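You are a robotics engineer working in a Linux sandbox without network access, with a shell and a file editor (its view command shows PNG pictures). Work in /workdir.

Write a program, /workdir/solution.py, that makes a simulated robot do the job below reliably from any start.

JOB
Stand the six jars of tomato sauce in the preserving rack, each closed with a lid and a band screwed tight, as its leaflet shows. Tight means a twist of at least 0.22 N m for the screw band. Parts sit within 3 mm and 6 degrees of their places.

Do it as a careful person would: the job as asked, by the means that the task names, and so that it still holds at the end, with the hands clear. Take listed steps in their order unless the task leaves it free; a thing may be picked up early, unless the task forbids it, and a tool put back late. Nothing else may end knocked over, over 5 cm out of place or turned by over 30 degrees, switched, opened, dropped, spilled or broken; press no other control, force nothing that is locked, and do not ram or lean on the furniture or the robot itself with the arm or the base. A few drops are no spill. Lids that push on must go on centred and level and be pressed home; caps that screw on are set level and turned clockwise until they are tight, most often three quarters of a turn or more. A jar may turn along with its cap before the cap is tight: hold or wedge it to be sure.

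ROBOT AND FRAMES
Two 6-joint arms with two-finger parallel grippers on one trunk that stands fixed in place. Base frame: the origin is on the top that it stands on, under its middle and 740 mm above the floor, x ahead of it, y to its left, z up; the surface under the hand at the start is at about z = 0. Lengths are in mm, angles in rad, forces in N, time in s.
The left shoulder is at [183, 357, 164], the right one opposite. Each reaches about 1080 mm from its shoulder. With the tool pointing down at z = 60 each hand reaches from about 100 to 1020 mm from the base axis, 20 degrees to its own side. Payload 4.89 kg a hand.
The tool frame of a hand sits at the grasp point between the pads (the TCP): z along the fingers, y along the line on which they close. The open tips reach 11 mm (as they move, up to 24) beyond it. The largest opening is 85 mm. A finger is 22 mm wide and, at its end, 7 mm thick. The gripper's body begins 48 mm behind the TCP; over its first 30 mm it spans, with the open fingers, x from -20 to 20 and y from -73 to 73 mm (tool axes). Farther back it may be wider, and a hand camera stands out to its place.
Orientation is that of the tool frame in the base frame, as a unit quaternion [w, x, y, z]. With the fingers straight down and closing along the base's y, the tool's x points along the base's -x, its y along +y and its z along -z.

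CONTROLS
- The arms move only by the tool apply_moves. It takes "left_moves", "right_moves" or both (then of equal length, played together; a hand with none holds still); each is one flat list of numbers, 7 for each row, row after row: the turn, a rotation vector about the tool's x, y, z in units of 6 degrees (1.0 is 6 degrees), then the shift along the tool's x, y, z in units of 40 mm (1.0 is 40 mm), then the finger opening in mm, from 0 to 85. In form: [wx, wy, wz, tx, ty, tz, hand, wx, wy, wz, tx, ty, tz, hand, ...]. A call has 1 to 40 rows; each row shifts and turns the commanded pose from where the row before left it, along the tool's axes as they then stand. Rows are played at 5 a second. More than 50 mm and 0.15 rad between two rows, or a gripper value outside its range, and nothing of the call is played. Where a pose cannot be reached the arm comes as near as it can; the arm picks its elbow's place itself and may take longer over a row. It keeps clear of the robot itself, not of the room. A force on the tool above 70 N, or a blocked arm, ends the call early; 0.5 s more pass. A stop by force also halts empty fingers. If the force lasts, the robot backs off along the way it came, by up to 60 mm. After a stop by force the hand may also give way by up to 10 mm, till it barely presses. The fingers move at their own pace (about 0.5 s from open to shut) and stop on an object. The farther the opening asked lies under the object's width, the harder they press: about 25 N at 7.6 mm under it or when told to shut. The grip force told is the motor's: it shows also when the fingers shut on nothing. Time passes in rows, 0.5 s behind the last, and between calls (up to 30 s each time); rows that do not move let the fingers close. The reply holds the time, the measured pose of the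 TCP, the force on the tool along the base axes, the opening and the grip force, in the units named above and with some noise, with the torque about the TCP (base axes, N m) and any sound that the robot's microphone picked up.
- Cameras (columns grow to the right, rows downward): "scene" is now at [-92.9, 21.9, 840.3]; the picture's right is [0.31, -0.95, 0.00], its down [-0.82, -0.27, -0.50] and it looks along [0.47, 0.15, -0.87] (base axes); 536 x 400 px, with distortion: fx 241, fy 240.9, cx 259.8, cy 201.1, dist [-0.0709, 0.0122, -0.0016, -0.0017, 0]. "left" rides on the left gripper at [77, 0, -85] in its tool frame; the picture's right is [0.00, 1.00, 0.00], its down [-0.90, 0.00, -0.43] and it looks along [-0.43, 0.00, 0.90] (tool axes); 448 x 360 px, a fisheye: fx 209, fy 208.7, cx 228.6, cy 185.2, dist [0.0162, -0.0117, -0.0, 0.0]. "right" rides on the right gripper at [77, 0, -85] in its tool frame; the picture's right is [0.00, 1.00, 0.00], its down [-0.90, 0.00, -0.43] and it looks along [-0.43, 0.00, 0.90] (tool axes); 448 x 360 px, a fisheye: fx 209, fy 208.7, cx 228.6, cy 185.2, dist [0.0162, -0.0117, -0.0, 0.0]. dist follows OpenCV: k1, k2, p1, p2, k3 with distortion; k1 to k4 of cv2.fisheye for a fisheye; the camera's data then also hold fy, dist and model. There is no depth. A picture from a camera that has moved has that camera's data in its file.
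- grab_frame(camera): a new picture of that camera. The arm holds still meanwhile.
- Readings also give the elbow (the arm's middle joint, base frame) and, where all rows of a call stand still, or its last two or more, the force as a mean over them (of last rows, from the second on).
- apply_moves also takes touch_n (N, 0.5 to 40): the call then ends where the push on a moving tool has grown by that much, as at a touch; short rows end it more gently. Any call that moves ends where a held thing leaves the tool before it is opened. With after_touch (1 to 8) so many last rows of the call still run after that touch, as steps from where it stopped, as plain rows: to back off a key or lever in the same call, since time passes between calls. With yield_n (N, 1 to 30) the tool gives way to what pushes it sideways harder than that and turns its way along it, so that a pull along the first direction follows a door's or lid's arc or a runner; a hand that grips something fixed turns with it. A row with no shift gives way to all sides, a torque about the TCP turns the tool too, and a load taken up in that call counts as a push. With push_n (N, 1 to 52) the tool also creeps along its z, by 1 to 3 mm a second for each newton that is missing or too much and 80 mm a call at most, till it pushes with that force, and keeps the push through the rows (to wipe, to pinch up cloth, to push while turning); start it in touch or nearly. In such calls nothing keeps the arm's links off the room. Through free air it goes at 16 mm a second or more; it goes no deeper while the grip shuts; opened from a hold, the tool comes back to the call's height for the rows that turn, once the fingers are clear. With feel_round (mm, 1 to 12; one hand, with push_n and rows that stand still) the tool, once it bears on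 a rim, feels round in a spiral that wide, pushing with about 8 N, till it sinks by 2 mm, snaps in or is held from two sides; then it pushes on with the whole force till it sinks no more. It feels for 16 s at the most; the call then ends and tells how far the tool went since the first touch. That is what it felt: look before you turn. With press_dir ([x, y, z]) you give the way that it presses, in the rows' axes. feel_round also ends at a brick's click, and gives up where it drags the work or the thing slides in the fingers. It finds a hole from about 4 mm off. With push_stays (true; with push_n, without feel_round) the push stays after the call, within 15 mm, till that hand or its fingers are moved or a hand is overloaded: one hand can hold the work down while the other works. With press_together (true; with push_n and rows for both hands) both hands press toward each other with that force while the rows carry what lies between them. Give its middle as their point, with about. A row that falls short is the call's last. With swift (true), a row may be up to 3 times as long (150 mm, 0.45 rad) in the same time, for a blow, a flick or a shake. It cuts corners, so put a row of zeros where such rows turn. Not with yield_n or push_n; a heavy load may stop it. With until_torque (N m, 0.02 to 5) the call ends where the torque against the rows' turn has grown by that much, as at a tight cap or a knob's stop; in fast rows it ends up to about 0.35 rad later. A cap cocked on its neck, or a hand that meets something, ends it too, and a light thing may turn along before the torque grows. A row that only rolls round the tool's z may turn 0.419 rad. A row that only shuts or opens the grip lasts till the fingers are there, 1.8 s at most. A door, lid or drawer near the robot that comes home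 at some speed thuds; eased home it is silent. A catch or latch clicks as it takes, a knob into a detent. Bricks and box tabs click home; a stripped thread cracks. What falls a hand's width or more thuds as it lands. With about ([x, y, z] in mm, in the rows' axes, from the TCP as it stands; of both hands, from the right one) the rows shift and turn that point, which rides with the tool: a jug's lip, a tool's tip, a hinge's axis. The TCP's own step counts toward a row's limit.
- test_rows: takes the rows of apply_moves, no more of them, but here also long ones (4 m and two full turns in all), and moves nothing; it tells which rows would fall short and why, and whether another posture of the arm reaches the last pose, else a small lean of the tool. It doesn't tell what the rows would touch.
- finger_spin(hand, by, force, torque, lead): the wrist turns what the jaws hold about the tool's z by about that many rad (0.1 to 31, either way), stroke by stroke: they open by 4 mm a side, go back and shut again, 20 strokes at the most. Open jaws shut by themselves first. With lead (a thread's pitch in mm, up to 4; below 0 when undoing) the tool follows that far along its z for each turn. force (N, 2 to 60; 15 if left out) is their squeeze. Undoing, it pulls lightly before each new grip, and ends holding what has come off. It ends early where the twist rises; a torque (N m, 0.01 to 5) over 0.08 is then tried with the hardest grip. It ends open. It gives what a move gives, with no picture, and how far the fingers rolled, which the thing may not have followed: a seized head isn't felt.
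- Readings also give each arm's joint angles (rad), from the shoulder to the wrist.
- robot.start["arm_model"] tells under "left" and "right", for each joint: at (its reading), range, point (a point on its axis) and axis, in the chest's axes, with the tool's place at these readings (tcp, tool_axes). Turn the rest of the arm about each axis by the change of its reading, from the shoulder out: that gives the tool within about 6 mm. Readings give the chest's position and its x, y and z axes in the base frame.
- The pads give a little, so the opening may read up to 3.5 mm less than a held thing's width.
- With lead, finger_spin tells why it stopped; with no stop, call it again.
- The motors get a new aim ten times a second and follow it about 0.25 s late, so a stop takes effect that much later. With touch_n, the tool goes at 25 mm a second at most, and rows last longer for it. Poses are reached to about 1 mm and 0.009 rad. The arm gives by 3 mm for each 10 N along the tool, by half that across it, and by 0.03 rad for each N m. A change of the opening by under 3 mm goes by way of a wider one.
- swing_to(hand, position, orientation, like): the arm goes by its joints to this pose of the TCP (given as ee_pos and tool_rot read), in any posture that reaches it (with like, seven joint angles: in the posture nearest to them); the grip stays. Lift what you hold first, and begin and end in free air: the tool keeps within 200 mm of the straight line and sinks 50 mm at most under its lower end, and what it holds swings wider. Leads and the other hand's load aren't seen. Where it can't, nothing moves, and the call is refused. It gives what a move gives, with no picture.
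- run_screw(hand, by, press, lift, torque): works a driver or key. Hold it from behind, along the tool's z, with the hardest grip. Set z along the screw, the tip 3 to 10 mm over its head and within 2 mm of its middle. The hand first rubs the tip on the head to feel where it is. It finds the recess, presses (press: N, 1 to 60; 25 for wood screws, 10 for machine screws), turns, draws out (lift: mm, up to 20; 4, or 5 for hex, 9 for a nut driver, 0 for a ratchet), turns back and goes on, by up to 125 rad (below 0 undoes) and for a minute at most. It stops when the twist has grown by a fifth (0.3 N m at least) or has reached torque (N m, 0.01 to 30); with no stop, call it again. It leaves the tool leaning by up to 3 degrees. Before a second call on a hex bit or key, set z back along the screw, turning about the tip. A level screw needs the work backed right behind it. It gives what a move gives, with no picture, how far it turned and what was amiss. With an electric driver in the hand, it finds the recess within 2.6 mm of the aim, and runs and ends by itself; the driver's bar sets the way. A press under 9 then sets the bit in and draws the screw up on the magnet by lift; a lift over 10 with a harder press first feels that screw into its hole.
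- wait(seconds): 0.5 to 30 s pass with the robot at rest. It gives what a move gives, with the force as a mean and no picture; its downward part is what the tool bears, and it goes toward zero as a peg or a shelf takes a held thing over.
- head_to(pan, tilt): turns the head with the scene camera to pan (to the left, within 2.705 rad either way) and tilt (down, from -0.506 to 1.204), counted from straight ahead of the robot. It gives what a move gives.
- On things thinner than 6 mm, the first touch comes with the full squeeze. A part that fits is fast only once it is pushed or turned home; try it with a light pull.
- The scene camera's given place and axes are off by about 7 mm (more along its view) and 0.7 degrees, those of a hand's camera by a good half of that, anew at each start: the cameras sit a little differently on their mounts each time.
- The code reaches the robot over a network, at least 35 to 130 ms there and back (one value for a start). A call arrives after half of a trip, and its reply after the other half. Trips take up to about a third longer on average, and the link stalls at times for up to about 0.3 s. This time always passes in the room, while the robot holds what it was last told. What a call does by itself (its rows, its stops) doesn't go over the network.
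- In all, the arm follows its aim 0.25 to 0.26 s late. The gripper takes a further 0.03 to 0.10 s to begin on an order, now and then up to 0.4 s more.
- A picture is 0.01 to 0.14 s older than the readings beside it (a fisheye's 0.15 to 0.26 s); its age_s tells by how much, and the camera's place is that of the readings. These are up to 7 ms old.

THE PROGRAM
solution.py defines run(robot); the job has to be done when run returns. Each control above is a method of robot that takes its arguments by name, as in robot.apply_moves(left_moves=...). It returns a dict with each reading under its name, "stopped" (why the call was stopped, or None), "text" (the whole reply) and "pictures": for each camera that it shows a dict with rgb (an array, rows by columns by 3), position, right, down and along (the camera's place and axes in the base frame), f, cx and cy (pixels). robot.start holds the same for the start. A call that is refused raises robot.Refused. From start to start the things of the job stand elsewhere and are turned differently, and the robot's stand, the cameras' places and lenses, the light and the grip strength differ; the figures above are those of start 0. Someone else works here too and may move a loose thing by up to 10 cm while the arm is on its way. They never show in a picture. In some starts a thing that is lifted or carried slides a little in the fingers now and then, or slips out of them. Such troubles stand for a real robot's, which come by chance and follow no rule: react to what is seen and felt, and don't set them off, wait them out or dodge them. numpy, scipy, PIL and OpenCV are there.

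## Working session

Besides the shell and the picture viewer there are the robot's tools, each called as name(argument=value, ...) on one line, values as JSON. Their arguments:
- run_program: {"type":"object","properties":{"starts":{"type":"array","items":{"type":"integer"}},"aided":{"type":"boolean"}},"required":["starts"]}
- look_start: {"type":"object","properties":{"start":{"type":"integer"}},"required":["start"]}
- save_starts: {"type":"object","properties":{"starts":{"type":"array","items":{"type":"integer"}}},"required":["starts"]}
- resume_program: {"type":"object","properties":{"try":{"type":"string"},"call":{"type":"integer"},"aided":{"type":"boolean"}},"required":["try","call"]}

Start 0 reads:
clock: 0.0
left_ee_pos: [369.0, 729.3, 283.1]
left_tool_rot: [0.0, 0.0, 1.0, 0.0]
left_ft_force: [0.1, 0.3, 0.3]
left_ft_torque: [-0.01, 0.02, -0.01]
left_opening: 85.4
left_finger_force: 0.0
left_joint angles: [-1.098, -0.169, 0.0, 1.888, 1.719, 1.571, -1.098]
left_elbow: [32.8, 352.0, 583.1]
right_ee_pos: [474.4, -17.4, 384.8]
right_tool_rot: [0.0, 0.0, 1.0, 0.0]
right_ft_force: [0.7, 0.6, 0.0]
right_ft_torque: [-0.03, -0.01, -0.01]
right_opening: 85.3
right_finger_force: 0.1
right_joint angles: [0.538, 0.171, 0.0, 1.286, 1.457, 1.571, 0.538]
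right_elbow: [120.7, -375.4, 581.9]
chest position: [0.0, -0.0, 164.0]
chest axes: [[1.0, -0.0002, 0.0], [0.0002, 1.0, 0.0], [0.0, 0.0, 1.0]]
head pan, tilt: [0.316, 1.049]
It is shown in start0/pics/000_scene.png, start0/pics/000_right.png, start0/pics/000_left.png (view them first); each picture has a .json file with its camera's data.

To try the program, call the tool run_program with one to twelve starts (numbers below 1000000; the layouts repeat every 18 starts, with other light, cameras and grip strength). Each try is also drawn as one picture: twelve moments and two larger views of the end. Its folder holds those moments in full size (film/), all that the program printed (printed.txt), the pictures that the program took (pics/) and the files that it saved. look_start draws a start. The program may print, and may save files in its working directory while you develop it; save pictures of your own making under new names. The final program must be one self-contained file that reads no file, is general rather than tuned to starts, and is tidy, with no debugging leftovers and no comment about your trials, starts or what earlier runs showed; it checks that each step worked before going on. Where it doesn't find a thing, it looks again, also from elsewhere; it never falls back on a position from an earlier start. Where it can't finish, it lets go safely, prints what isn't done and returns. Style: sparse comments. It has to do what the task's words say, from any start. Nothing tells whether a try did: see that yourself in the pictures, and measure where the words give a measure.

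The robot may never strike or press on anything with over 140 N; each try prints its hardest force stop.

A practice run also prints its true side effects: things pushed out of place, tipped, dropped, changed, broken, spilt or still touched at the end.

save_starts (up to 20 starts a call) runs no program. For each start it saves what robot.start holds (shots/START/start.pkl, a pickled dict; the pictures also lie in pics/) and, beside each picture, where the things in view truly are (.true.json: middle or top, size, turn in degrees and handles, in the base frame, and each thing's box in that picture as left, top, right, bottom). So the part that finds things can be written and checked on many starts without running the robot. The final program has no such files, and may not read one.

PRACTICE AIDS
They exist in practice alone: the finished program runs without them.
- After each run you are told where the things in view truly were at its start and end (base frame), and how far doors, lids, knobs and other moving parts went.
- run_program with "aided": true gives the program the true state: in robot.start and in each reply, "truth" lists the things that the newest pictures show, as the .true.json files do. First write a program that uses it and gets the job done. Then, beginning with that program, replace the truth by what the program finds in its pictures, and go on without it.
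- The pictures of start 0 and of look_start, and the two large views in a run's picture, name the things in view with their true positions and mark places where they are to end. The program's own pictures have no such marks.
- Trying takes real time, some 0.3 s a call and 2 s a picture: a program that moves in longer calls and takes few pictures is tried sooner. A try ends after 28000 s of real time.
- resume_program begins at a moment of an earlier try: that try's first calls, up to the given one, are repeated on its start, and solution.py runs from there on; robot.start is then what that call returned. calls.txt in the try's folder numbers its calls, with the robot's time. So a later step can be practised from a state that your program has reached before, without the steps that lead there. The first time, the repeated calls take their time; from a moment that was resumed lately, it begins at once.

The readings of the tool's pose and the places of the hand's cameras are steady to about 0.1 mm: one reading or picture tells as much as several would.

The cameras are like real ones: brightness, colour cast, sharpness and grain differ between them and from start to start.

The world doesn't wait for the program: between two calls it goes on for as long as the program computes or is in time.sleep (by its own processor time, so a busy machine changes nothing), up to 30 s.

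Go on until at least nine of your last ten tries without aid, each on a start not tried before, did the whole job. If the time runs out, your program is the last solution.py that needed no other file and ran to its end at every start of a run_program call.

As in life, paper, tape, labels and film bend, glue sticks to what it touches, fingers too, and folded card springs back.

```bash
cd /workdir; ls -laR . | head -50; cat start0/pics/*.json; nproc; free -g; python3 -c "import cv2, scipy, numpy; print(cv2.__version__, scipy.__version__, numpy.__version__)"; pip list 2>/dev/null
```

```text
.:
total 16
drwxr-xr-x  4 agent agent 4096 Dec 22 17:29 .
drwxr-xr-x 22 root  root  4096 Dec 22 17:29 ..
drwxr-xr-x  2 agent agent 4096 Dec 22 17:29 pics
drwxr-xr-x  3 agent agent 4096 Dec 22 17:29 start0

./pics:
total 8
drwxr-xr-x 2 agent agent 4096 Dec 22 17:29 .
drwxr-xr-x 4 agent agent 4096 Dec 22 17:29 ..

./start0:
total 12
drwxr-xr-x 3 agent agent 4096 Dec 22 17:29 .
drwxr-xr-x 4 agent agent 4096 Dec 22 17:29 ..
drwxr-xr-x 2 agent agent 4096 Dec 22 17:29 pics

./start0/pics:
total 744
drwxr-xr-x 2 agent agent   4096 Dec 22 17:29 .
drwxr-xr-x 3 agent agent   4096 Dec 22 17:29 ..
-rw-r--r-- 1 agent agent    263 Jan  1  1970 000_left.json
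-rw-r--r-- 1 agent agent 205679 Jan  1  1970 000_left.png
-rw-r--r-- 1 agent agent    263 Jan  1  1970 000_right.json
-rw-r--r-- 1 agent agent 230817 Jan  1  1970 000_right.png
-rw-r--r-- 1 agent agent    274 Jan  1  1970 000_scene.json
-rw-r--r-- 1 agent agent 297591 Jan  1  1970 000_scene.png
{"position": [292.0, 729.5, 366.5], "right": [-0.0006, 1.0, 0.0002], "down": [0.9024, 0.0004, 0.4308], "along": [0.4308, 0.0005, -0.9024], "f": 209.0, "cx": 228.6, "cy": 185.2, "fy": 208.7, "dist": [0.0162, -0.0117, -0.0, 0.0], "model": "fisheye", "age_s": 0.221}{"position": [397.7, -17.7, 470.2], "right": [-0.0006, 1.0, 0.0004], "down": [0.9023, 0.0004, 0.4309], "along": [0.4309, 0.0006, -0.9023], "f": 209.0, "cx": 228.6, "cy": 185.2, "fy": 208.7, "dist": [0.0162, -0.0117, -0.0, 0.0], "model": "fisheye", "age_s": 0.218}{"position": [-92.9, 21.9, 840.3], "right": [0.3109, -0.9504, 0.0], "down": [-0.8242, -0.2697, -0.4979], "along": [0.4732, 0.1548, -0.8672], "f": 241.0, "cx": 259.8, "cy": 201.1, "fy": 240.9, "dist": [-0.0709, 0.0122, -0.0016, -0.0017, 0], "model": "radial", "age_s": 0.044}2
               total        used        free      shared  buff/cache   available
Mem:               3           0           3           0           0           3
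Swap:              0           0           0
4.12.0 1.16.1 2.3.5
```

View /workdir/start0/pics/000_scene.png

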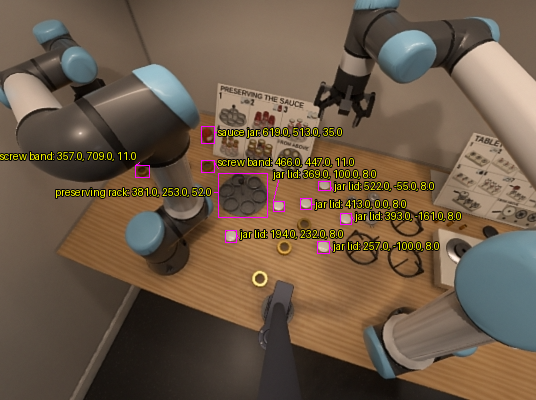

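View /workdir/start0/pics/000_right.png

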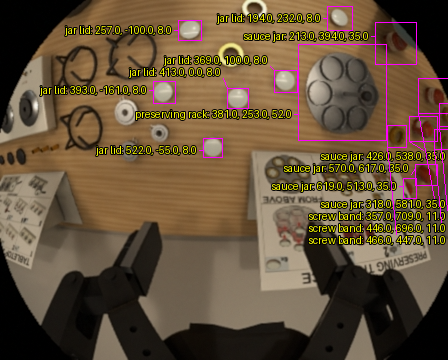

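View /workdir/start0/pics/000_left.png

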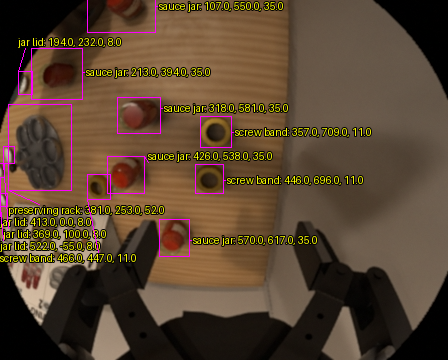

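save_starts(starts=[0,1,2,3,4,5,6,7,8,9,10,11,12,13,14,15,16,17])

```text
shots/0: start.pkl, pics/000_scene.true.json, pics/000_right.true.json, pics/000_left.true.json
shots/1: start.pkl, pics/000_scene.true.json, pics/000_right.true.json, pics/000_left.true.json
shots/2: start.pkl, pics/000_scene.true.json, pics/000_right.true.json, pics/000_left.true.json
shots/3: start.pkl, pics/000_scene.true.json, pics/000_right.true.json, pics/000_left.true.json
shots/4: start.pkl, pics/000_scene.true.json, pics/000_right.true.json, pics/000_left.true.json
shots/5: start.pkl, pics/000_scene.true.json, pics/000_right.true.json, pics/000_left.true.json
shots/6: start.pkl, pics/000_scene.true.json, pics/000_right.true.json, pics/000_left.true.json
shots/7: start.pkl, pics/000_scene.true.json, pics/000_right.true.json, pics/000_left.true.json
shots/8: start.pkl, pics/000_scene.true.json, pics/000_right.true.json, pics/000_left.true.json
shots/9: start.pkl, pics/000_scene.true.json, pics/000_right.true.json, pics/000_left.true.json
shots/10: start.pkl, pics/000_scene.true.json, pics/000_right.true.json, pics/000_left.true.json
shots/11: start.pkl, pics/000_scene.true.json, pics/000_right.true.json, pics/000_left.true.json
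shots/12: start.pkl, pics/000_scene.true.json, pics/000_right.true.json, pics/000_left.true.json
shots/13: start.pkl, pics/000_scene.true.json, pics/000_right.true.json, pics/000_left.true.json
shots/14: start.pkl, pics/000_scene.true.json, pics/000_right.true.json, pics/000_left.true.json
shots/15: start.pkl, pics/000_scene.true.json, pics/000_right.true.json, pics/000_left.true.json
shots/16: start.pkl, pics/000_scene.true.json, pics/000_right.true.json, pics/000_left.true.json
shots/17: start.pkl, pics/000_scene.true.json, pics/000_right.true.json, pics/000_left.true.json
```

```bash
cd /workdir; ls -R shots/0; cat shots/0/pics/*.true.json; python3 -c "
import pickle
s=pickle.load(open('shots/0/start.pkl','rb'))
for k,v in s.items():
    if k=='pictures':
        for c,p in v.items(): print(c,{a:(b if a!='rgb' else b.shape) for a,b in p.items()})
    else: print(k,repr(v))
"
```

```text
shots/0:
pics
start.pkl

shots/0/pics:
000_left.json
000_left.png
000_left.true.json
000_right.json
000_right.png
000_right.true.json
000_scene.json
000_scene.png
000_scene.true.json
{"time_s": 0.0, "things": [{"name": "preserving rack", "centre": [381.0, 253.0, 52.0], "size": [202.0, 202.0, 103.0], "yaw": -84.0, "tilt": 0, "foot_top_z": [0.0, 103.0], "box": [8, 104, 71, 190]}, {"name": "sauce jar", "centre": [426.0, 538.0, 35.0], "size": [52.0, 52.0, 70.0], "yaw": -74.0, "tilt": 0, "foot_top_z": [0.0, 70.0], "box": [107, 156, 144, 193]}, {"name": "jar lid", "centre": [413.0, 0.0, 8.0], "size": [43.0, 43.0, 15.0], "yaw": -2.0, "tilt": 0, "foot_top_z": [0.0, 15.0], "box": [-5, 163, 4, 177]}, {"name": "sauce jar", "centre": [213.0, 394.0, 35.0], "size": [52.0, 52.0, 70.0], "yaw": 19.0, "tilt": 0, "foot_top_z": [0.0, 70.0], "box": [31, 48, 82, 99]}, {"name": "jar lid", "centre": [194.0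, 232.0, 8.0], "size": [43.0, 43.0, 15.0], "yaw": -125.0, "tilt": 0, "foot_top_z": [0.0, 15.0], "box": [18, 71, 32, 94]}, {"name": "sauce jar", "centre": [570.0, 617.0, 35.0], "size": [52.0, 52.0, 70.0], "yaw": -170.0, "tilt": 0, "foot_top_z": [0.0, 70.0], "box": [159, 219, 189, 256]}, {"name": "jar lid", "centre": [369.0, 100.0, 8.0], "size": [43.0, 43.0, 15.0], "yaw": -85.0, "tilt": 0, "foot_top_z": [0.0, 15.0], "box": [3, 146, 14, 163]}, {"name": "sauce jar", "centre": [318.0, 581.0, 35.0], "size": [52.0, 52.0, 70.0], "yaw": 2.0, "tilt": 0, "foot_top_z": [0.0, 70.0], "box": [117, 97, 160, 133]}, {"name": "jar lid", "centre": [257.0, -100.0, 8.0], "size": [43.0, 43.0, 15.0], "yaw": 98.0, "tilt": 0, "foot_top_z": [0.0, 15.0]}, {"name": "sauce jar", "centre": [107.0, 550.0, 35.0], "size": [52.0, 52.0, 70.0], "yaw": 172.0, "tilt": 0, "foot_top_z": [0.0, 70.0], "box": [87, -25, 155, 32]}, {"name": "jar lid", "centre": [522.0, -55.0, 8.0], "size": [43.0, 43.0, 15.0], "yaw": 15.0, "tilt": 0, "foot_top_z": [0.0, 15.0], "box": [-1, 193, 7, 206]}, {"name": "sauce jar", "centre": [619.0, 513.0, 35.0], "size": [52.0, 52.0, 70.0], "yaw": 8.0, "tilt": 0, "foot_top_z": [0.0, 70.0]}, {"name": "jar lid", "centre": [393.0, -161.0, 8.0], "size": [43.0, 43.0, 15.0], "yaw": -91.0, "tilt": 0, "foot_top_z": [0.0, 15.0]}, {"name": "screw band", "centre": [357.0, 709.0, 11.0], "size": [52.0, 52.0, 21.0], "yaw": 159.0, "tilt": 0, "foot_top_z": [0.0, 21.0], "box": [200, 116, 231, 147]}, {"name": "screw band", "centre": [446.0, 696.0, 11.0], "size": [52.0, 52.0, 21.0], "yaw": 32.0, "tilt": 0, "foot_top_z": [0.0, 21.0], "box": [195, 164, 223, 193]}, {"name": "screw band", "centre": [466.0, 447.0, 11.0], "size": [52.0, 52.0, 21.0], "yaw": 110.0, "tilt": 0, "foot_top_z": [0.0, 21.0], "box": [87, 174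, 110, 199]}]}{"time_s": 0.0, "things": [{"name": "preserving rack", "centre": [381.0, 253.0, 52.0], "size": [202.0, 202.0, 103.0], "yaw": -84.0, "tilt": 0, "foot_top_z": [0.0, 103.0], "box": [298, 44, 386, 140]}, {"name": "sauce jar", "centre": [426.0, 538.0, 35.0], "size": [52.0, 52.0, 70.0], "yaw": -74.0, "tilt": 0, "foot_top_z": [0.0, 70.0], "box": [409, 116, 437, 141]}, {"name": "jar lid", "centre": [413.0, 0.0, 8.0], "size": [43.0, 43.0, 15.0], "yaw": -2.0, "tilt": 0, "foot_top_z": [0.0, 15.0], "box": [227, 88, 248, 108]}, {"name": "sauce jar", "centre": [213.0, 394.0, 35.0], "size": [52.0, 52.0, 70.0], "yaw": 19.0, "tilt": 0, "foot_top_z": [0.0, 70.0], "box": [375, 22, 416, 64]}, {"name": "jar lid", "centre": [194.0, 232.0, 8.0], "size": [43.0, 43.0, 15.0], "yaw": -125.0, "tilt": 0, "foot_top_z": [0.0, 15.0], "box": [327, 6, 352, 30]}, {"name": "sauce jar", "centre": [570.0, 617.0, 35.0], "size": [52.0, 52.0, 70.0], "yaw": -170.0, "tilt": 0, "foot_top_z": [0.0, 70.0], "box": [415, 164, 437, 185]}, {"name": "jar lid", "centre": [369.0, 100.0, 8.0], "size": [43.0, 43.0, 15.0], "yaw": -85.0, "tilt": 0, "foot_top_z": [0.0, 15.0], "box": [274, 70, 297, 92]}, {"name": "sauce jar", "centre": [318.0, 581.0, 35.0], "size": [52.0, 52.0, 70.0], "yaw": 2.0, "tilt": 0, "foot_top_z": [0.0, 70.0], "box": [418, 78, 451, 113]}, {"name": "jar lid", "centre": [257.0, -100.0, 8.0], "size": [43.0, 43.0, 15.0], "yaw": 98.0, "tilt": 0, "foot_top_z": [0.0, 15.0], "box": [178, 20, 201, 40]}, {"name": "sauce jar", "centre": [107.0, 550.0, 35.0], "size": [52.0, 52.0, 70.0], "yaw": 172.0, "tilt": 0, "foot_top_z": [0.0, 70.0]}, {"name": "jar lid", "centre": [522.0, -55.0, 8.0], "size": [43.0, 43.0, 15.0], "yaw": 15.0, "tilt": 0, "foot_top_z": [0.0, 15.0], "box": [203, 138, 222, 157]}, {"name":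 "sauce jar", "centre": [619.0, 513.0, 35.0], "size": [52.0, 52.0, 70.0], "yaw": 8.0, "tilt": 0, "foot_top_z": [0.0, 70.0], "box": [403, 178, 416, 198]}, {"name": "jar lid", "centre": [393.0, -161.0, 8.0], "size": [43.0, 43.0, 15.0], "yaw": -91.0, "tilt": 0, "foot_top_z": [0.0, 15.0], "box": [153, 81, 175, 103]}, {"name": "screw band", "centre": [357.0, 709.0, 11.0], "size": [52.0, 52.0, 21.0], "yaw": 159.0, "tilt": 0, "foot_top_z": [0.0, 21.0], "box": [439, 103, 455, 126]}, {"name": "screw band", "centre": [446.0, 696.0, 11.0], "size": [52.0, 52.0, 21.0], "yaw": 32.0, "tilt": 0, "foot_top_z": [0.0, 21.0], "box": [434, 129, 448, 149]}, {"name": "screw band", "centre": [466.0, 447.0, 11.0], "size": [52.0, 52.0, 21.0], "yaw": 110.0, "tilt": 0, "foot_top_z": [0.0, 21.0], "box": [387, 125, 406, 147]}]}{"time_s": 0.0, "things": [{"name": "preserving rack", "centre": [381.0, 253.0, 52.0], "size": [202.0, 202.0, 103.0], "yaw": -84.0, "tilt": 0, "foot_top_z": [0.0, 103.0], "box": [218, 173, 267, 217]}, {"name": "sauce jar", "centre": [426.0, 538.0, 35.0], "size": [52.0, 52.0, 70.0], "yaw": -74.0, "tilt": 0, "foot_top_z": [0.0, 70.0]}, {"name": "jar lid", "centre": [413.0, 0.0, 8.0], "size": [43.0, 43.0, 15.0], "yaw": -2.0, "tilt": 0, "foot_top_z": [0.0, 15.0], "box": [300, 198, 311, 209]}, {"name": "sauce jar", "centre": [213.0, 394.0, 35.0], "size": [52.0, 52.0, 70.0], "yaw": 19.0, "tilt": 0, "foot_top_z": [0.0, 70.0]}, {"name": "jar lid", "centre": [194.0, 232.0, 8.0], "size": [43.0, 43.0, 15.0], "yaw": -125.0, "tilt": 0, "foot_top_z": [0.0, 15.0], "box": [225, 230, 236, 242]}, {"name": "sauce jar", "centre": [570.0, 617.0, 35.0], "size": [52.0, 52.0, 70.0], "yaw": -170.0, "tilt": 0, "foot_top_z": [0.0, 70.0]}, {"name": "jar lid", "centre": [369.0, 100.0, 8.0], "size": [43.0,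 43.0, 15.0], "yaw": -85.0, "tilt": 0, "foot_top_z": [0.0, 15.0], "box": [273, 201, 284, 211]}, {"name": "sauce jar", "centre": [318.0, 581.0, 35.0], "size": [52.0, 52.0, 70.0], "yaw": 2.0, "tilt": 0, "foot_top_z": [0.0, 70.0]}, {"name": "jar lid", "centre": [257.0, -100.0, 8.0], "size": [43.0, 43.0, 15.0], "yaw": 98.0, "tilt": 0, "foot_top_z": [0.0, 15.0], "box": [317, 241, 329, 253]}, {"name": "sauce jar", "centre": [107.0, 550.0, 35.0], "size": [52.0, 52.0, 70.0], "yaw": 172.0, "tilt": 0, "foot_top_z": [0.0, 70.0]}, {"name": "jar lid", "centre": [522.0, -55.0, 8.0], "size": [43.0, 43.0, 15.0], "yaw": 15.0, "tilt": 0, "foot_top_z": [0.0, 15.0], "box": [318, 181, 330, 190]}, {"name": "sauce jar", "centre": [619.0, 513.0, 35.0], "size": [52.0, 52.0, 70.0], "yaw": 8.0, "tilt": 0, "foot_top_z": [0.0, 70.0], "box": [201, 126, 214, 143]}, {"name": "jar lid", "centre": [393.0, -161.0, 8.0], "size": [43.0, 43.0, 15.0], "yaw": -91.0, "tilt": 0, "foot_top_z": [0.0, 15.0], "box": [340, 213, 351, 224]}, {"name": "screw band", "centre": [357.0, 709.0, 11.0], "size": [52.0, 52.0, 21.0], "yaw": 159.0, "tilt": 0, "foot_top_z": [0.0, 21.0], "box": [135, 165, 149, 177]}, {"name": "screw band", "centre": [446.0, 696.0, 11.0], "size": [52.0, 52.0, 21.0], "yaw": 32.0, "tilt": 0, "foot_top_z": [0.0, 21.0]}, {"name": "screw band", "centre": [466.0, 447.0, 11.0], "size": [52.0, 52.0, 21.0], "yaw": 110.0, "tilt": 0, "foot_top_z": [0.0, 21.0], "box": [201, 160, 214, 172]}]}stopped None
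text 'clock: 0.0\nleft_ee_pos: [369.0, 729.3, 283.1]\nleft_tool_rot: [0.0, 0.0, 1.0, 0.0]\nleft_ft_force: [0.1, 0.3, 0.3]\nleft_ft_torque: [-0.01, 0.02, -0.01]\nleft_opening: 85.4\nleft_finger_force: 0.0\nleft_joint angles: [-1.098, -0.169, 0.0, 1.888, 1.719, 1.571, -1.098]\nleft_elbow: [32.8, 352.0, 583.1]\nright_ee_pos: [474.4, -17.4, 384.8]\nright_tool_rot: [0.0, 0.0, 1.0, 0.0]\nright_ft_force: [0.7, 0.6, 0.0]\nright_ft_torque: [-0.03, -0.01, -0.01]\nright_opening: 85.3\nright_finger_force: 0.1\nright_joint angles: [0.538, 0.171, 0.0, 1.286, 1.457, 1.571, 0.538]\nright_elbow: [120.7, -375.4, 581.9]\nchest position: [0.0, -0.0, 164.0]\nchest axes: [[1.0, -0.0002, 0.0], [0.0002, 1.0, 0.0], [0.0, 0.0, 1.0]]\nhead pan, tilt: [0.316, 1.049]'
clock 0.0
left_ee_pos [369.0, 729.3, 283.1]
left_tool_rot [0.0, 0.0, 1.0, 0.0]
left_ft_force [0.1, 0.3, 0.3]
left_ft_torque [-0.01, 0.02, -0.01]
left_opening 85.4
left_finger_force 0.0
left_joint angles [-1.098, -0.169, 0.0, 1.888, 1.719, 1.571, -1.098]
left_elbow [32.8, 352.0, 583.1]
right_ee_pos [474.4, -17.4, 384.8]
right_tool_rot [0.0, 0.0, 1.0, 0.0]
right_ft_force [0.7, 0.6, 0.0]
right_ft_torque [-0.03, -0.01, -0.01]
right_opening 85.3
right_finger_force 0.1
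right_joint angles [0.538, 0.171, 0.0, 1.286, 1.457, 1.571, 0.538]
right_elbow [120.7, -375.4, 581.9]
chest position [0.0, -0.0, 164.0]
chest axes [[1.0, -0.0002, 0.0], [0.0002, 1.0, 0.0], [0.0, 0.0, 1.0]]
head pan, tilt [0.316, 1.049]
scene {'position': array([-92.9,  21.9, 840.3]), 'right': array([ 0.3109, -0.9504,  0.    ]), 'down': array([-0.8242, -0.2697, -0.4979]), 'along': array([ 0.4732,  0.1548, -0.8672]), 'f': 241.0, 'cx': 259.8, 'cy': 201.1, 'fy': 240.9, 'dist': array([-0.0709,  0.0122, -0.0016, -0.0017,  0.    ]), 'model': 'radial', 'age_s': 0.044, 'rgb': (400, 536, 3)}
right {'position': array([397.7, -17.7, 470.2]), 'right': array([-6.e-04,  1.e+00,  4.e-04]), 'down': array([9.023e-01, 4.000e-04, 4.309e-01]), 'along': array([ 4.309e-01,  6.000e-04, -9.023e-01]), 'f': 209.0, 'cx': 228.6, 'cy': 185.2, 'fy': 208.7, 'dist': array([ 0.0162, -0.0117, -0.    ,  0.    ]), 'model': 'fisheye', 'age_s': 0.218, 'rgb': (360, 448, 3)}
left {'position': array([292. , 729.5, 366.5]), 'right': array([-6.e-04,  1.e+00,  2.e-04]), 'down': array([9.024e-01, 4.000e-04, 4.308e-01]), 'along': array([ 4.308e-01,  5.000e-04, -9.024e-01]), 'f': 209.0, 'cx': 228.6, 'cy': 185.2, 'fy': 208.7, 'dist': array([ 0.0162, -0.0117, -0.    ,  0.    ]), 'model': 'fisheye', 'age_s': 0.221, 'rgb': (360, 448, 3)}
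arm_model {'left': {'at': [-1.09816, -0.1693, 0.0, 1.88827, 1.71932, 1.5708, -1.09816], 'range': [[-2.96706, 2.96706], [-1.65806, 1.95477], [0.0, 0.0], [0.03491, 2.86234], [-1.15192, 4.76475], [-2.96706, 2.96706], [-3.05433, 3.05433]], 'point': [[60.0, 420.0, 0.0], [182.9, 357.2, 0.0], [182.9, 357.2, 0.0], [33.6, 353.1, 419.0], [210.2, 698.3, 361.1], [323.2, 640.4, 361.1], [368.8, 729.5, 261.1]], 'axis': [[0.0, 0.0, -1.0], [-0.8903, 0.4553, 0.0], [0.0, 0.0, 0.0], [-0.8903, 0.4553, 0.0], [0.8903, -0.4553, 0.0], [0.4553, 0.8903, 0.0002], [-0.0001, -0.0002, 1.0]], 'slides': [False, False, False, False, False, False, False], 'tcp': [368.8, 729.5, 119.0], 'tool_axes': [[-1.0, 0.0, -0.0001], [0.0, 1.0, 0.0002], [0.0001, 0.0002, -1.0]]}, 'right': {'at': [0.53686, 0.17122, 0.0, 1.28666, 1.45805, 1.5708, 0.53704], 'range': [[-2.96706, 2.96706], [-1.65806, 1.95477], [0.0, 0.0], [0.03491, 2.86234], [-1.15192, 4.76475], [-2.96706, 2.96706], [-3.05433, 3.05433]], 'point': [[60.0, -420.0, 0.0], [-10.6, -301.4, 0.0], [-10.6, -301.4, 0.0], [118.7, -376.9, 418.8], [453.4, -177.8, 463.0], [388.4, -68.6, 463.0], [474.4, -17.5, 363.0]], 'axis': [[0.0, 0.0, 1.0], [-0.5114, 0.8593, 0.0], [0.0, 0.0, 0.0], [-0.5114, 0.8593, 0.0], [0.5114, -0.8593, 0.0], [-0.8594, -0.5114, -0.0002], [0.0002, 0.0002, -1.0]], 'slides': [False, False, False, False, False, False, False], 'tcp': [474.4, -17.4, 221.0], 'tool_axes': [[-1.0, 0.0002, -0.0002], [0.0002, 1.0, 0.0002], [0.0002, 0.0002, -1.0]]}}
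```

```bash
cd /workdir; mkdir -p tmp; cat > tmp/mont.py <<'E'
import pickle, numpy as np, cv2, json, glob
for g in range(3):
    ims=[]
    for i in range(6*g,6*g+6):
        s=pickle.load(open(f'shots/{i}/start.pkl','rb'))
        im=cv2.resize(s['pictures']['scene']['rgb'],(670,500),interpolation=cv2.INTER_CUBIC)
        cv2.putText(im,str(i),(5,25),0,1,(255,255,0),2)
        ims.append(im)
    m=np.vstack([np.hstack(ims[:3]),np.hstack(ims[3:])])
    cv2.imwrite(f'tmp/scene{g}.png',m[...,::-1])
for i in range(18):
    s=pickle.load(open(f'shots/{i}/start.pkl','rb'))
    T={}
    for f in glob.glob(f'shots/{i}/pics/*.true.json'):
        for t in json.load(open(f))['things']:
            T[(t['name'],tuple(t['centre']))]=t
    print('==',i,s['left_ee_pos'],s['right_ee_pos'],s['head pan, tilt'],s['chest position'],{c:(p['rgb'].shape,p['f'],p['model']) for c,p in s['pictures'].items()})
    for n in sorted(set(k[0] for k in T)):
        print('  ',n,set(tuple(t['size']) for k,t in T.items() if k[0]==n),[(tuple(int(x) for x in t['centre']),t['tilt']) if n!='preserving rack' else (t['centre'],t['yaw']) for k,t in T.items() if k[0]==n])
E
python3 tmp/mont.py
```

```text
== 0 [369.0, 729.3, 283.1] [474.4, -17.4, 384.8] [0.316, 1.049] [0.0, -0.0, 164.0] {'scene': ((400, 536, 3), 241.0, 'radial'), 'right': ((360, 448, 3), 209.0, 'fisheye'), 'left': ((360, 448, 3), 209.0, 'fisheye')}
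   jar lid {(43.0, 43.0, 15.0)} [((413, 0, 8), 0), ((194, 232, 8), 0), ((369, 100, 8), 0), ((257, -100, 8), 0), ((522, -55, 8), 0), ((393, -161, 8), 0)]
   preserving rack {(202.0, 202.0, 103.0)} [([381.0, 253.0, 52.0], -84.0)]
   sauce jar {(52.0, 52.0, 70.0)} [((426, 538, 35), 0), ((213, 394, 35), 0), ((570, 617, 35), 0), ((318, 581, 35), 0), ((107, 550, 35), 0), ((619, 513, 35), 0)]
   screw band {(52.0, 52.0, 21.0)} [((357, 709, 11), 0), ((446, 696, 11), 0), ((466, 447, 11), 0)]
== 1 [326.3, 727.9, 334.1] [539.6, -154.1, 350.7] [0.323, 1.07] [0.2, -0.1, 164.0] {'scene': ((400, 536, 3), 272.1, 'radial'), 'right': ((360, 448, 3), 209.0, 'fisheye'), 'left': ((360, 448, 3), 209.0, 'fisheye')}
   jar lid {(43.0, 43.0, 15.0)} [((381, 239, 8), 0), ((399, -145, 8), 0), ((499, 106, 8), 0), ((281, 5, 8), 0), ((501, 246, 8), 0), ((405, 19, 8), 0)]
   preserving rack {(202.0, 202.0, 103.0)} [([187.0, 215.0, 52.0], 35.0)]
   sauce jar {(52.0, 52.0, 70.0)} [((275, 441, 35), 0), ((322, 559, 35), 0), ((407, 97, 35), 0), ((231, 606, 35), 0), ((224, 520, 35), 0), ((618, 557, 35), 0)]
   screw band {(52.0, 52.0, 21.0)} [((411, 341, 11), 0), ((371, 668, 11), 0), ((519, 545, 11), 0)]
== 2 [558.0, -58.5, 319.7] [362.5, -538.0, 318.9] [-0.031, 1.134] [-0.1, 0.0, 164.0] {'scene': ((400, 536, 3), 235.5, 'radial'), 'right': ((360, 448, 3), 209.0, 'fisheye'), 'left': ((360, 448, 3), 209.0, 'fisheye')}
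   jar lid {(43.0, 43.0, 15.0)} [((475, -142, 8), 0), ((64, -153, 8), 0), ((346, -256, 8), 0), ((291, -423, 8), 0), ((231, -220, 8), 0), ((475, -278, 8), 0)]
   preserving rack {(202.0, 202.0, 103.0)} [([310.0, -51.0, 52.0], 12.0)]
   sauce jar {(52.0, 52.0, 70.0)} [((272, 111, 35), 0), ((433, 140, 35), 0), ((522, 325, 35), 0), ((317, 202, 35), 0), ((126, 152, 35), 0), ((495, -57, 35), 0)]
   screw band {(52.0, 52.0, 21.0)} [((223, 302, 11), 0), ((432, 383, 11), 0), ((465, 226, 11), 0)]
== 3 [466.0, -90.1, 308.7] [653.2, -281.9, 308.3] [0.068, 1.136] [0.0, -0.2, 163.8] {'scene': ((400, 536, 3), 270.8, 'radial'), 'right': ((360, 448, 3), 209.0, 'fisheye'), 'left': ((360, 448, 3), 209.0, 'fisheye')}
   jar lid {(43.0, 43.0, 15.0)} [((76, -97, 8), 0), ((278, -182, 8), 0), ((368, -167, 8), 0), ((78, -204, 8), 0), ((271, -364, 8), 0), ((358, -241, 8), 0)]
   preserving rack {(202.0, 202.0, 103.0)} [([305.0, -11.0, 52.0], -100.0)]
   sauce jar {(52.0, 52.0, 70.0)} [((144, 168, 35), 0), ((68, 298, 35), 0), ((435, 444, 35), 0), ((155, 285, 35), 0), ((414, 179, 35), 0), ((444, 265, 35), 0)]
   screw band {(52.0, 52.0, 21.0)} [((270, 419, 11), 0), ((309, 222, 11), 0), ((533, 281, 11), 0)]
== 4 [554.7, 85.0, 307.7] [565.3, -439.4, 371.6] [0.197, 1.112] [-0.1, -0.0, 164.0] {'scene': ((400, 536, 3), 258.2, 'radial'), 'right': ((360, 448, 3), 209.0, 'fisheye'), 'left': ((360, 448, 3), 209.0, 'fisheye')}
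   jar lid {(43.0, 43.0, 15.0)} [((469, -209, 8), 0), ((233, -76, 8), 0), ((308, -74, 8), 0), ((127, -200, 8), 0), ((296, -270, 8), 0), ((420, -91, 8), 0)]
   preserving rack {(202.0, 202.0, 103.0)} [([272.0, 79.0, 52.0], -95.0)]
   sauce jar {(52.0, 52.0, 70.0)} [((216, 250, 35), 0), ((346, 256, 35), 0), ((428, 223, 35), 0), ((310, 386, 35), 0), ((504, 383, 35), 0), ((422, 338, 35), 0)]
   screw band {(52.0, 52.0, 21.0)} [((213, 434, 11), 0), ((106, 278, 11), 0), ((340, 510, 11), 0)]
== 5 [405.9, 504.1, 321.4] [386.9, 31.2, 332.8] [0.949, 0.988] [-0.1, 0.1, 164.0] {'scene': ((400, 536, 3), 238.0, 'radial'), 'right': ((360, 448, 3), 209.0, 'fisheye'), 'left': ((360, 448, 3), 209.0, 'fisheye')}
   jar lid {(43.0, 43.0, 15.0)} [((78, 253, 8), 0), ((317, 295, 8), 0), ((433, 215, 8), 0), ((261, 220, 8), 0), ((269, 107, 8), 0), ((112, 85, 8), 0)]
   preserving rack {(202.0, 202.0, 103.0)} [([376.0, 443.0, 52.0], -86.0)]
   sauce jar {(52.0, 52.0, 70.0)} [((188, 532, 35), 0), ((298, 625, 35), 0), ((545, 742, 35), 0), ((130, 710, 35), 0), ((259, 789, 35), 0), ((394, 599, 35), 0)]
   screw band {(52.0, 52.0, 21.0)} [((264, 892, 11), 0), ((390, 921, 11), 0), ((475, 829, 11), 0)]
== 6 [559.1, -47.5, 313.7] [420.8, -507.1, 351.4] [-0.009, 1.114] [0.2, 0.1, 163.9] {'scene': ((400, 536, 3), 259.1, 'radial'), 'right': ((360, 448, 3), 209.0, 'fisheye'), 'left': ((360, 448, 3), 209.0, 'fisheye')}
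   jar lid {(43.0, 43.0, 15.0)} [((91, -135, 8), 0), ((527, -386, 8), 0), ((400, -217, 8), 0), ((147, -240, 8), 0), ((454, -293, 8), 0), ((352, -368, 8), 0)]
   preserving rack {(202.0, 202.0, 103.0)} [([383.0, -65.0, 52.0], -94.0)]
   sauce jar {(52.0, 52.0, 70.0)} [((345, 209, 35), 0), ((259, 87, 35), 0), ((136, 238, 35), 0), ((141, 138, 35), 0), ((438, 276, 35), 0), ((443, 120, 35), 0)]
   screw band {(52.0, 52.0, 21.0)} [((247, 385, 11), 0), ((227, 208, 11), 0), ((586, 299, 11), 0)]
== 7 [514.2, 224.5, 359.2] [521.9, -205.7, 383.1] [0.504, 1.026] [-0.1, -0.1, 164.1] {'scene': ((400, 536, 3), 242.5, 'radial'), 'right': ((360, 448, 3), 209.0, 'fisheye'), 'left': ((360, 448, 3), 209.0, 'fisheye')}
   jar lid {(43.0, 43.0, 15.0)} [((314, -211, 8), 0), ((259, -127, 8), 0), ((120, 39, 8), 0), ((302, -49, 8), 0), ((352, -114, 8), 0), ((445, -29, 8), 0)]
   preserving rack {(202.0, 202.0, 103.0)} [([304.0, 143.0, 52.0], -81.0)]
   sauce jar {(52.0, 52.0, 70.0)} [((358, 313, 35), 0), ((106, 221, 35), 0), ((445, 388, 35), 0), ((442, 598, 35), 0), ((240, 588, 35), 0), ((494, 513, 35), 0)]
   screw band {(52.0, 52.0, 21.0)} [((346, 401, 11), 0), ((350, 501, 11), 0), ((200, 400, 11), 0)]
== 8 [537.6, 160.4, 297.8] [600.7, -216.6, 287.4] [0.349, 1.086] [0.0, -0.0, 164.0] {'scene': ((400, 536, 3), 255.8, 'radial'), 'right': ((360, 448, 3), 209.0, 'fisheye'), 'left': ((360, 448, 3), 209.0, 'fisheye')}
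   jar lid {(43.0, 43.0, 15.0)} [((277, -4, 8), 0), ((351, -8, 8), 0), ((178, -202, 8), 0), ((267, -121, 8), 0), ((327, -222, 8), 0), ((617, -158, 8), 0)]
   preserving rack {(202.0, 202.0, 103.0)} [([224.0, 170.0, 52.0], 23.0)]
   sauce jar {(52.0, 52.0, 70.0)} [((444, 313, 35), 0), ((392, 495, 35), 0), ((198, 369, 35), 0), ((453, 174, 35), 0), ((347, 397, 35), 0), ((530, 401, 35), 0)]
   screw band {(52.0, 52.0, 21.0)} [((584, 531, 11), 0), ((186, 587, 11), 0), ((478, 584, 11), 0)]
== 9 [388.2, -16.4, 362.1] [449.0, -482.3, 321.6] [0.061, 1.107] [-0.1, 0.1, 164.1] {'scene': ((400, 536, 3), 287.5, 'radial'), 'right': ((360, 448, 3), 209.0, 'fisheye'), 'left': ((360, 448, 3), 209.0, 'fisheye')}
   jar lid {(43.0, 43.0, 15.0)} [((315, -155, 8), 0), ((169, 4, 8), 0), ((147, -69, 8), 0), ((269, -296, 8), 0), ((207, -175, 8), 0), ((393, -189, 8), 0)]
   preserving rack {(202.0, 202.0, 103.0)} [([335.0, 36.0, 52.0], -95.0)]
   sauce jar {(52.0, 52.0, 70.0)} [((371, 474, 35), 0), ((312, 236, 35), 0), ((454, 190, 35), 0), ((129, 262, 35), 0), ((590, 370, 35), 0), ((426, 285, 35), 0)]
   screw band {(52.0, 52.0, 21.0)} [((232, 454, 11), 0), ((214, 357, 11), 0), ((335, 389, 11), 0)]
== 10 [560.9, 16.3, 355.6] [512.5, -595.5, 311.0] [0.147, 1.045] [-0.1, -0.1, 163.9] {'scene': ((400, 536, 3), 247.5, 'radial'), 'right': ((360, 448, 3), 209.0, 'fisheye'), 'left': ((360, 448, 3), 209.0, 'fisheye')}
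   jar lid {(43.0, 43.0, 15.0)} [((496, -129, 8), 0), ((345, -109, 8), 0), ((422, -137, 8), 0), ((151, -309, 8), 0), ((276, -126, 8), 0), ((379, -219, 8), 0)]
   preserving rack {(202.0, 202.0, 103.0)} [([333.0, 50.0, 52.0], -97.0)]
   sauce jar {(52.0, 52.0, 70.0)} [((137, 220, 35), 0), ((237, 387, 35), 0), ((477, 216, 35), 0), ((223, 243, 35), 0), ((345, 282, 35), 0), ((466, 310, 35), 0)]
   screw band {(52.0, 52.0, 21.0)} [((361, 370, 11), 0), ((346, 477, 11), 0), ((504, 393, 11), 0)]
== 11 [561.1, 13.7, 314.3] [523.9, -559.4, 382.5] [0.105, 1.042] [0.0, 0.1, 164.0] {'scene': ((400, 536, 3), 299.5, 'radial'), 'right': ((360, 448, 3), 209.0, 'fisheye'), 'left': ((360, 448, 3), 209.0, 'fisheye')}
   jar lid {(43.0, 43.0, 15.0)} [((309, -95, 8), 0), ((210, -319, 8), 0), ((561, -278, 8), 0), ((458, -285, 8), 0), ((207, -144, 8), 0), ((297, -194, 8), 0)]
   preserving rack {(202.0, 202.0, 103.0)} [([390.0, 60.0, 52.0], -89.0)]
   sauce jar {(52.0, 52.0, 70.0)} [((171, 219, 35), 0), ((213, 437, 35), 0), ((618, 391, 35), 0), ((311, 472, 35), 0), ((443, 257, 35), 0), ((375, 383, 35), 0)]
   screw band {(52.0, 52.0, 21.0)} [((186, 327, 11), 0), ((483, 355, 11), 0), ((502, 486, 11), 0)]
== 12 [559.4, 44.2, 333.5] [635.0, -491.2, 295.7] [0.106, 1.121] [-0.0, 0.0, 164.0] {'scene': ((400, 536, 3), 270.5, 'radial'), 'right': ((360, 448, 3), 209.0, 'fisheye'), 'left': ((360, 448, 3), 209.0, 'fisheye')}
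   jar lid {(43.0, 43.0, 15.0)} [((235, -331, 8), 0), ((147, -129, 8), 0), ((299, -117, 8), 0), ((567, -244, 8), 0), ((274, -257, 8), 0), ((529, -172, 8), 0)]
   preserving rack {(202.0, 202.0, 103.0)} [([311.0, 36.0, 52.0], -99.0)]
   sauce jar {(52.0, 52.0, 70.0)} [((218, 205, 35), 0), ((85, 271, 35), 0), ((415, 401, 35), 0), ((299, 498, 35), 0), ((324, 217, 35), 0), ((399, 298, 35), 0)]
   screw band {(52.0, 52.0, 21.0)} [((257, 337, 11), 0), ((96, 218, 11), 0), ((435, 492, 11), 0)]
== 13 [493.8, 398.4, 375.0] [653.3, -282.0, 271.9] [0.492, 1.164] [-0.0, -0.0, 164.1] {'scene': ((400, 536, 3), 250.2, 'radial'), 'right': ((360, 448, 3), 209.0, 'fisheye'), 'left': ((360, 448, 3), 209.0, 'fisheye')}
   jar lid {(43.0, 43.0, 15.0)} [((190, -24, 8), 0), ((232, 73, 8), 0), ((449, 87, 8), 0), ((576, -35, 8), 0), ((104, -65, 8), 0), ((466, 17, 8), 0)]
   preserving rack {(202.0, 202.0, 103.0)} [([367.0, 249.0, 52.0], -94.0)]
   sauce jar {(52.0, 52.0, 70.0)} [((194, 344, 35), 0), ((312, 426, 35), 0), ((312, 554, 35), 0), ((476, 413, 35), 0), ((158, 486, 35), 0), ((443, 523, 35), 0)]
   screw band {(52.0, 52.0, 21.0)} [((482, 644, 11), 0), ((387, 649, 11), 0), ((536, 563, 11), 0)]
== 14 [497.0, 474.7, 341.6] [548.5, -116.4, 333.2] [0.475, 1.103] [0.0, 0.0, 164.0] {'scene': ((400, 536, 3), 269.5, 'radial'), 'right': ((360, 448, 3), 209.0, 'fisheye'), 'left': ((360, 448, 3), 209.0, 'fisheye')}
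   jar lid {(43.0, 43.0, 15.0)} [((234, -109, 8), 0), ((84, 149, 8), 0), ((393, -25, 8), 0), ((286, -21, 8), 0), ((373, -105, 8), 0), ((91, -126, 8), 0)]
   preserving rack {(202.0, 202.0, 103.0)} [([284.0, 142.0, 52.0], -94.0)]
   sauce jar {(52.0, 52.0, 70.0)} [((237, 472, 35), 0), ((474, 383, 35), 0), ((72, 247, 35), 0), ((207, 305, 35), 0), ((358, 313, 35), 0), ((373, 391, 35), 0)]
   screw band {(52.0, 52.0, 21.0)} [((347, 525, 11), 0), ((175, 580, 11), 0), ((530, 508, 11), 0)]
== 15 [547.3, 123.3, 281.3] [558.4, -373.1, 366.5] [0.197, 1.066] [0.0, -0.0, 164.1] {'scene': ((400, 536, 3), 249.8, 'radial'), 'right': ((360, 448, 3), 209.0, 'fisheye'), 'left': ((360, 448, 3), 209.0, 'fisheye')}
   jar lid {(43.0, 43.0, 15.0)} [((391, -118, 8), 0), ((481, -169, 8), 0), ((254, -200, 8), 0), ((137, 73, 8), 0), ((371, -214, 8), 0), ((260, -313, 8), 0)]
   preserving rack {(202.0, 202.0, 103.0)} [([377.0, 50.0, 52.0], -98.0)]
   sauce jar {(52.0, 52.0, 70.0)} [((323, 409, 35), 0), ((352, 318, 35), 0), ((447, 229, 35), 0), ((197, 188, 35), 0), ((312, 232, 35), 0), ((145, 304, 35), 0)]
   screw band {(52.0, 52.0, 21.0)} [((201, 436, 11), 0), ((404, 406, 11), 0), ((581, 417, 11), 0)]
== 16 [385.3, -47.9, 294.5] [377.1, -527.9, 343.5] [-0.005, 1.127] [-0.1, -0.1, 164.1] {'scene': ((400, 536, 3), 314.1, 'radial'), 'right': ((360, 448, 3), 209.0, 'fisheye'), 'left': ((360, 448, 3), 209.0, 'fisheye')}
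   jar lid {(43.0, 43.0, 15.0)} [((161, -323, 8), 0), ((385, -304, 8), 0), ((365, -225, 8), 0), ((288, -277, 8), 0), ((535, -396, 8), 0), ((444, -227, 8), 0)]
   preserving rack {(202.0, 202.0, 103.0)} [([359.0, -48.0, 52.0], -100.0)]
   sauce jar {(52.0, 52.0, 70.0)} [((273, 137, 35), 0), ((393, 121, 35), 0), ((478, 124, 35), 0), ((296, 353, 35), 0), ((386, 224, 35), 0), ((160, 76, 35), 0)]
   screw band {(52.0, 52.0, 21.0)} [((388, 403, 11), 0), ((114, 247, 11), 0), ((452, 306, 11), 0)]
== 17 [555.4, 79.3, 337.1] [519.0, -335.1, 314.2] [0.302, 1.169] [-0.0, -0.0, 164.1] {'scene': ((400, 536, 3), 298.2, 'radial'), 'right': ((360, 448, 3), 209.0, 'fisheye'), 'left': ((360, 448, 3), 209.0, 'fisheye')}
   jar lid {(43.0, 43.0, 15.0)} [((147, -1, 8), 0), ((208, -88, 8), 0), ((275, -81, 8), 0), ((346, -137, 8), 0), ((504, -141, 8), 0), ((98, -148, 8), 0)]
   preserving rack {(202.0, 202.0, 103.0)} [([297.0, 92.0, 52.0], -95.0)]
   sauce jar {(52.0, 52.0, 70.0)} [((242, 448, 35), 0), ((358, 453, 35), 0), ((396, 258, 35), 0), ((145, 258, 35), 0), ((296, 271, 35), 0), ((388, 346, 35), 0)]
   screw band {(52.0, 52.0, 21.0)} [((231, 566, 11), 0), ((225, 351, 11), 0), ((468, 458, 11), 0)]
```

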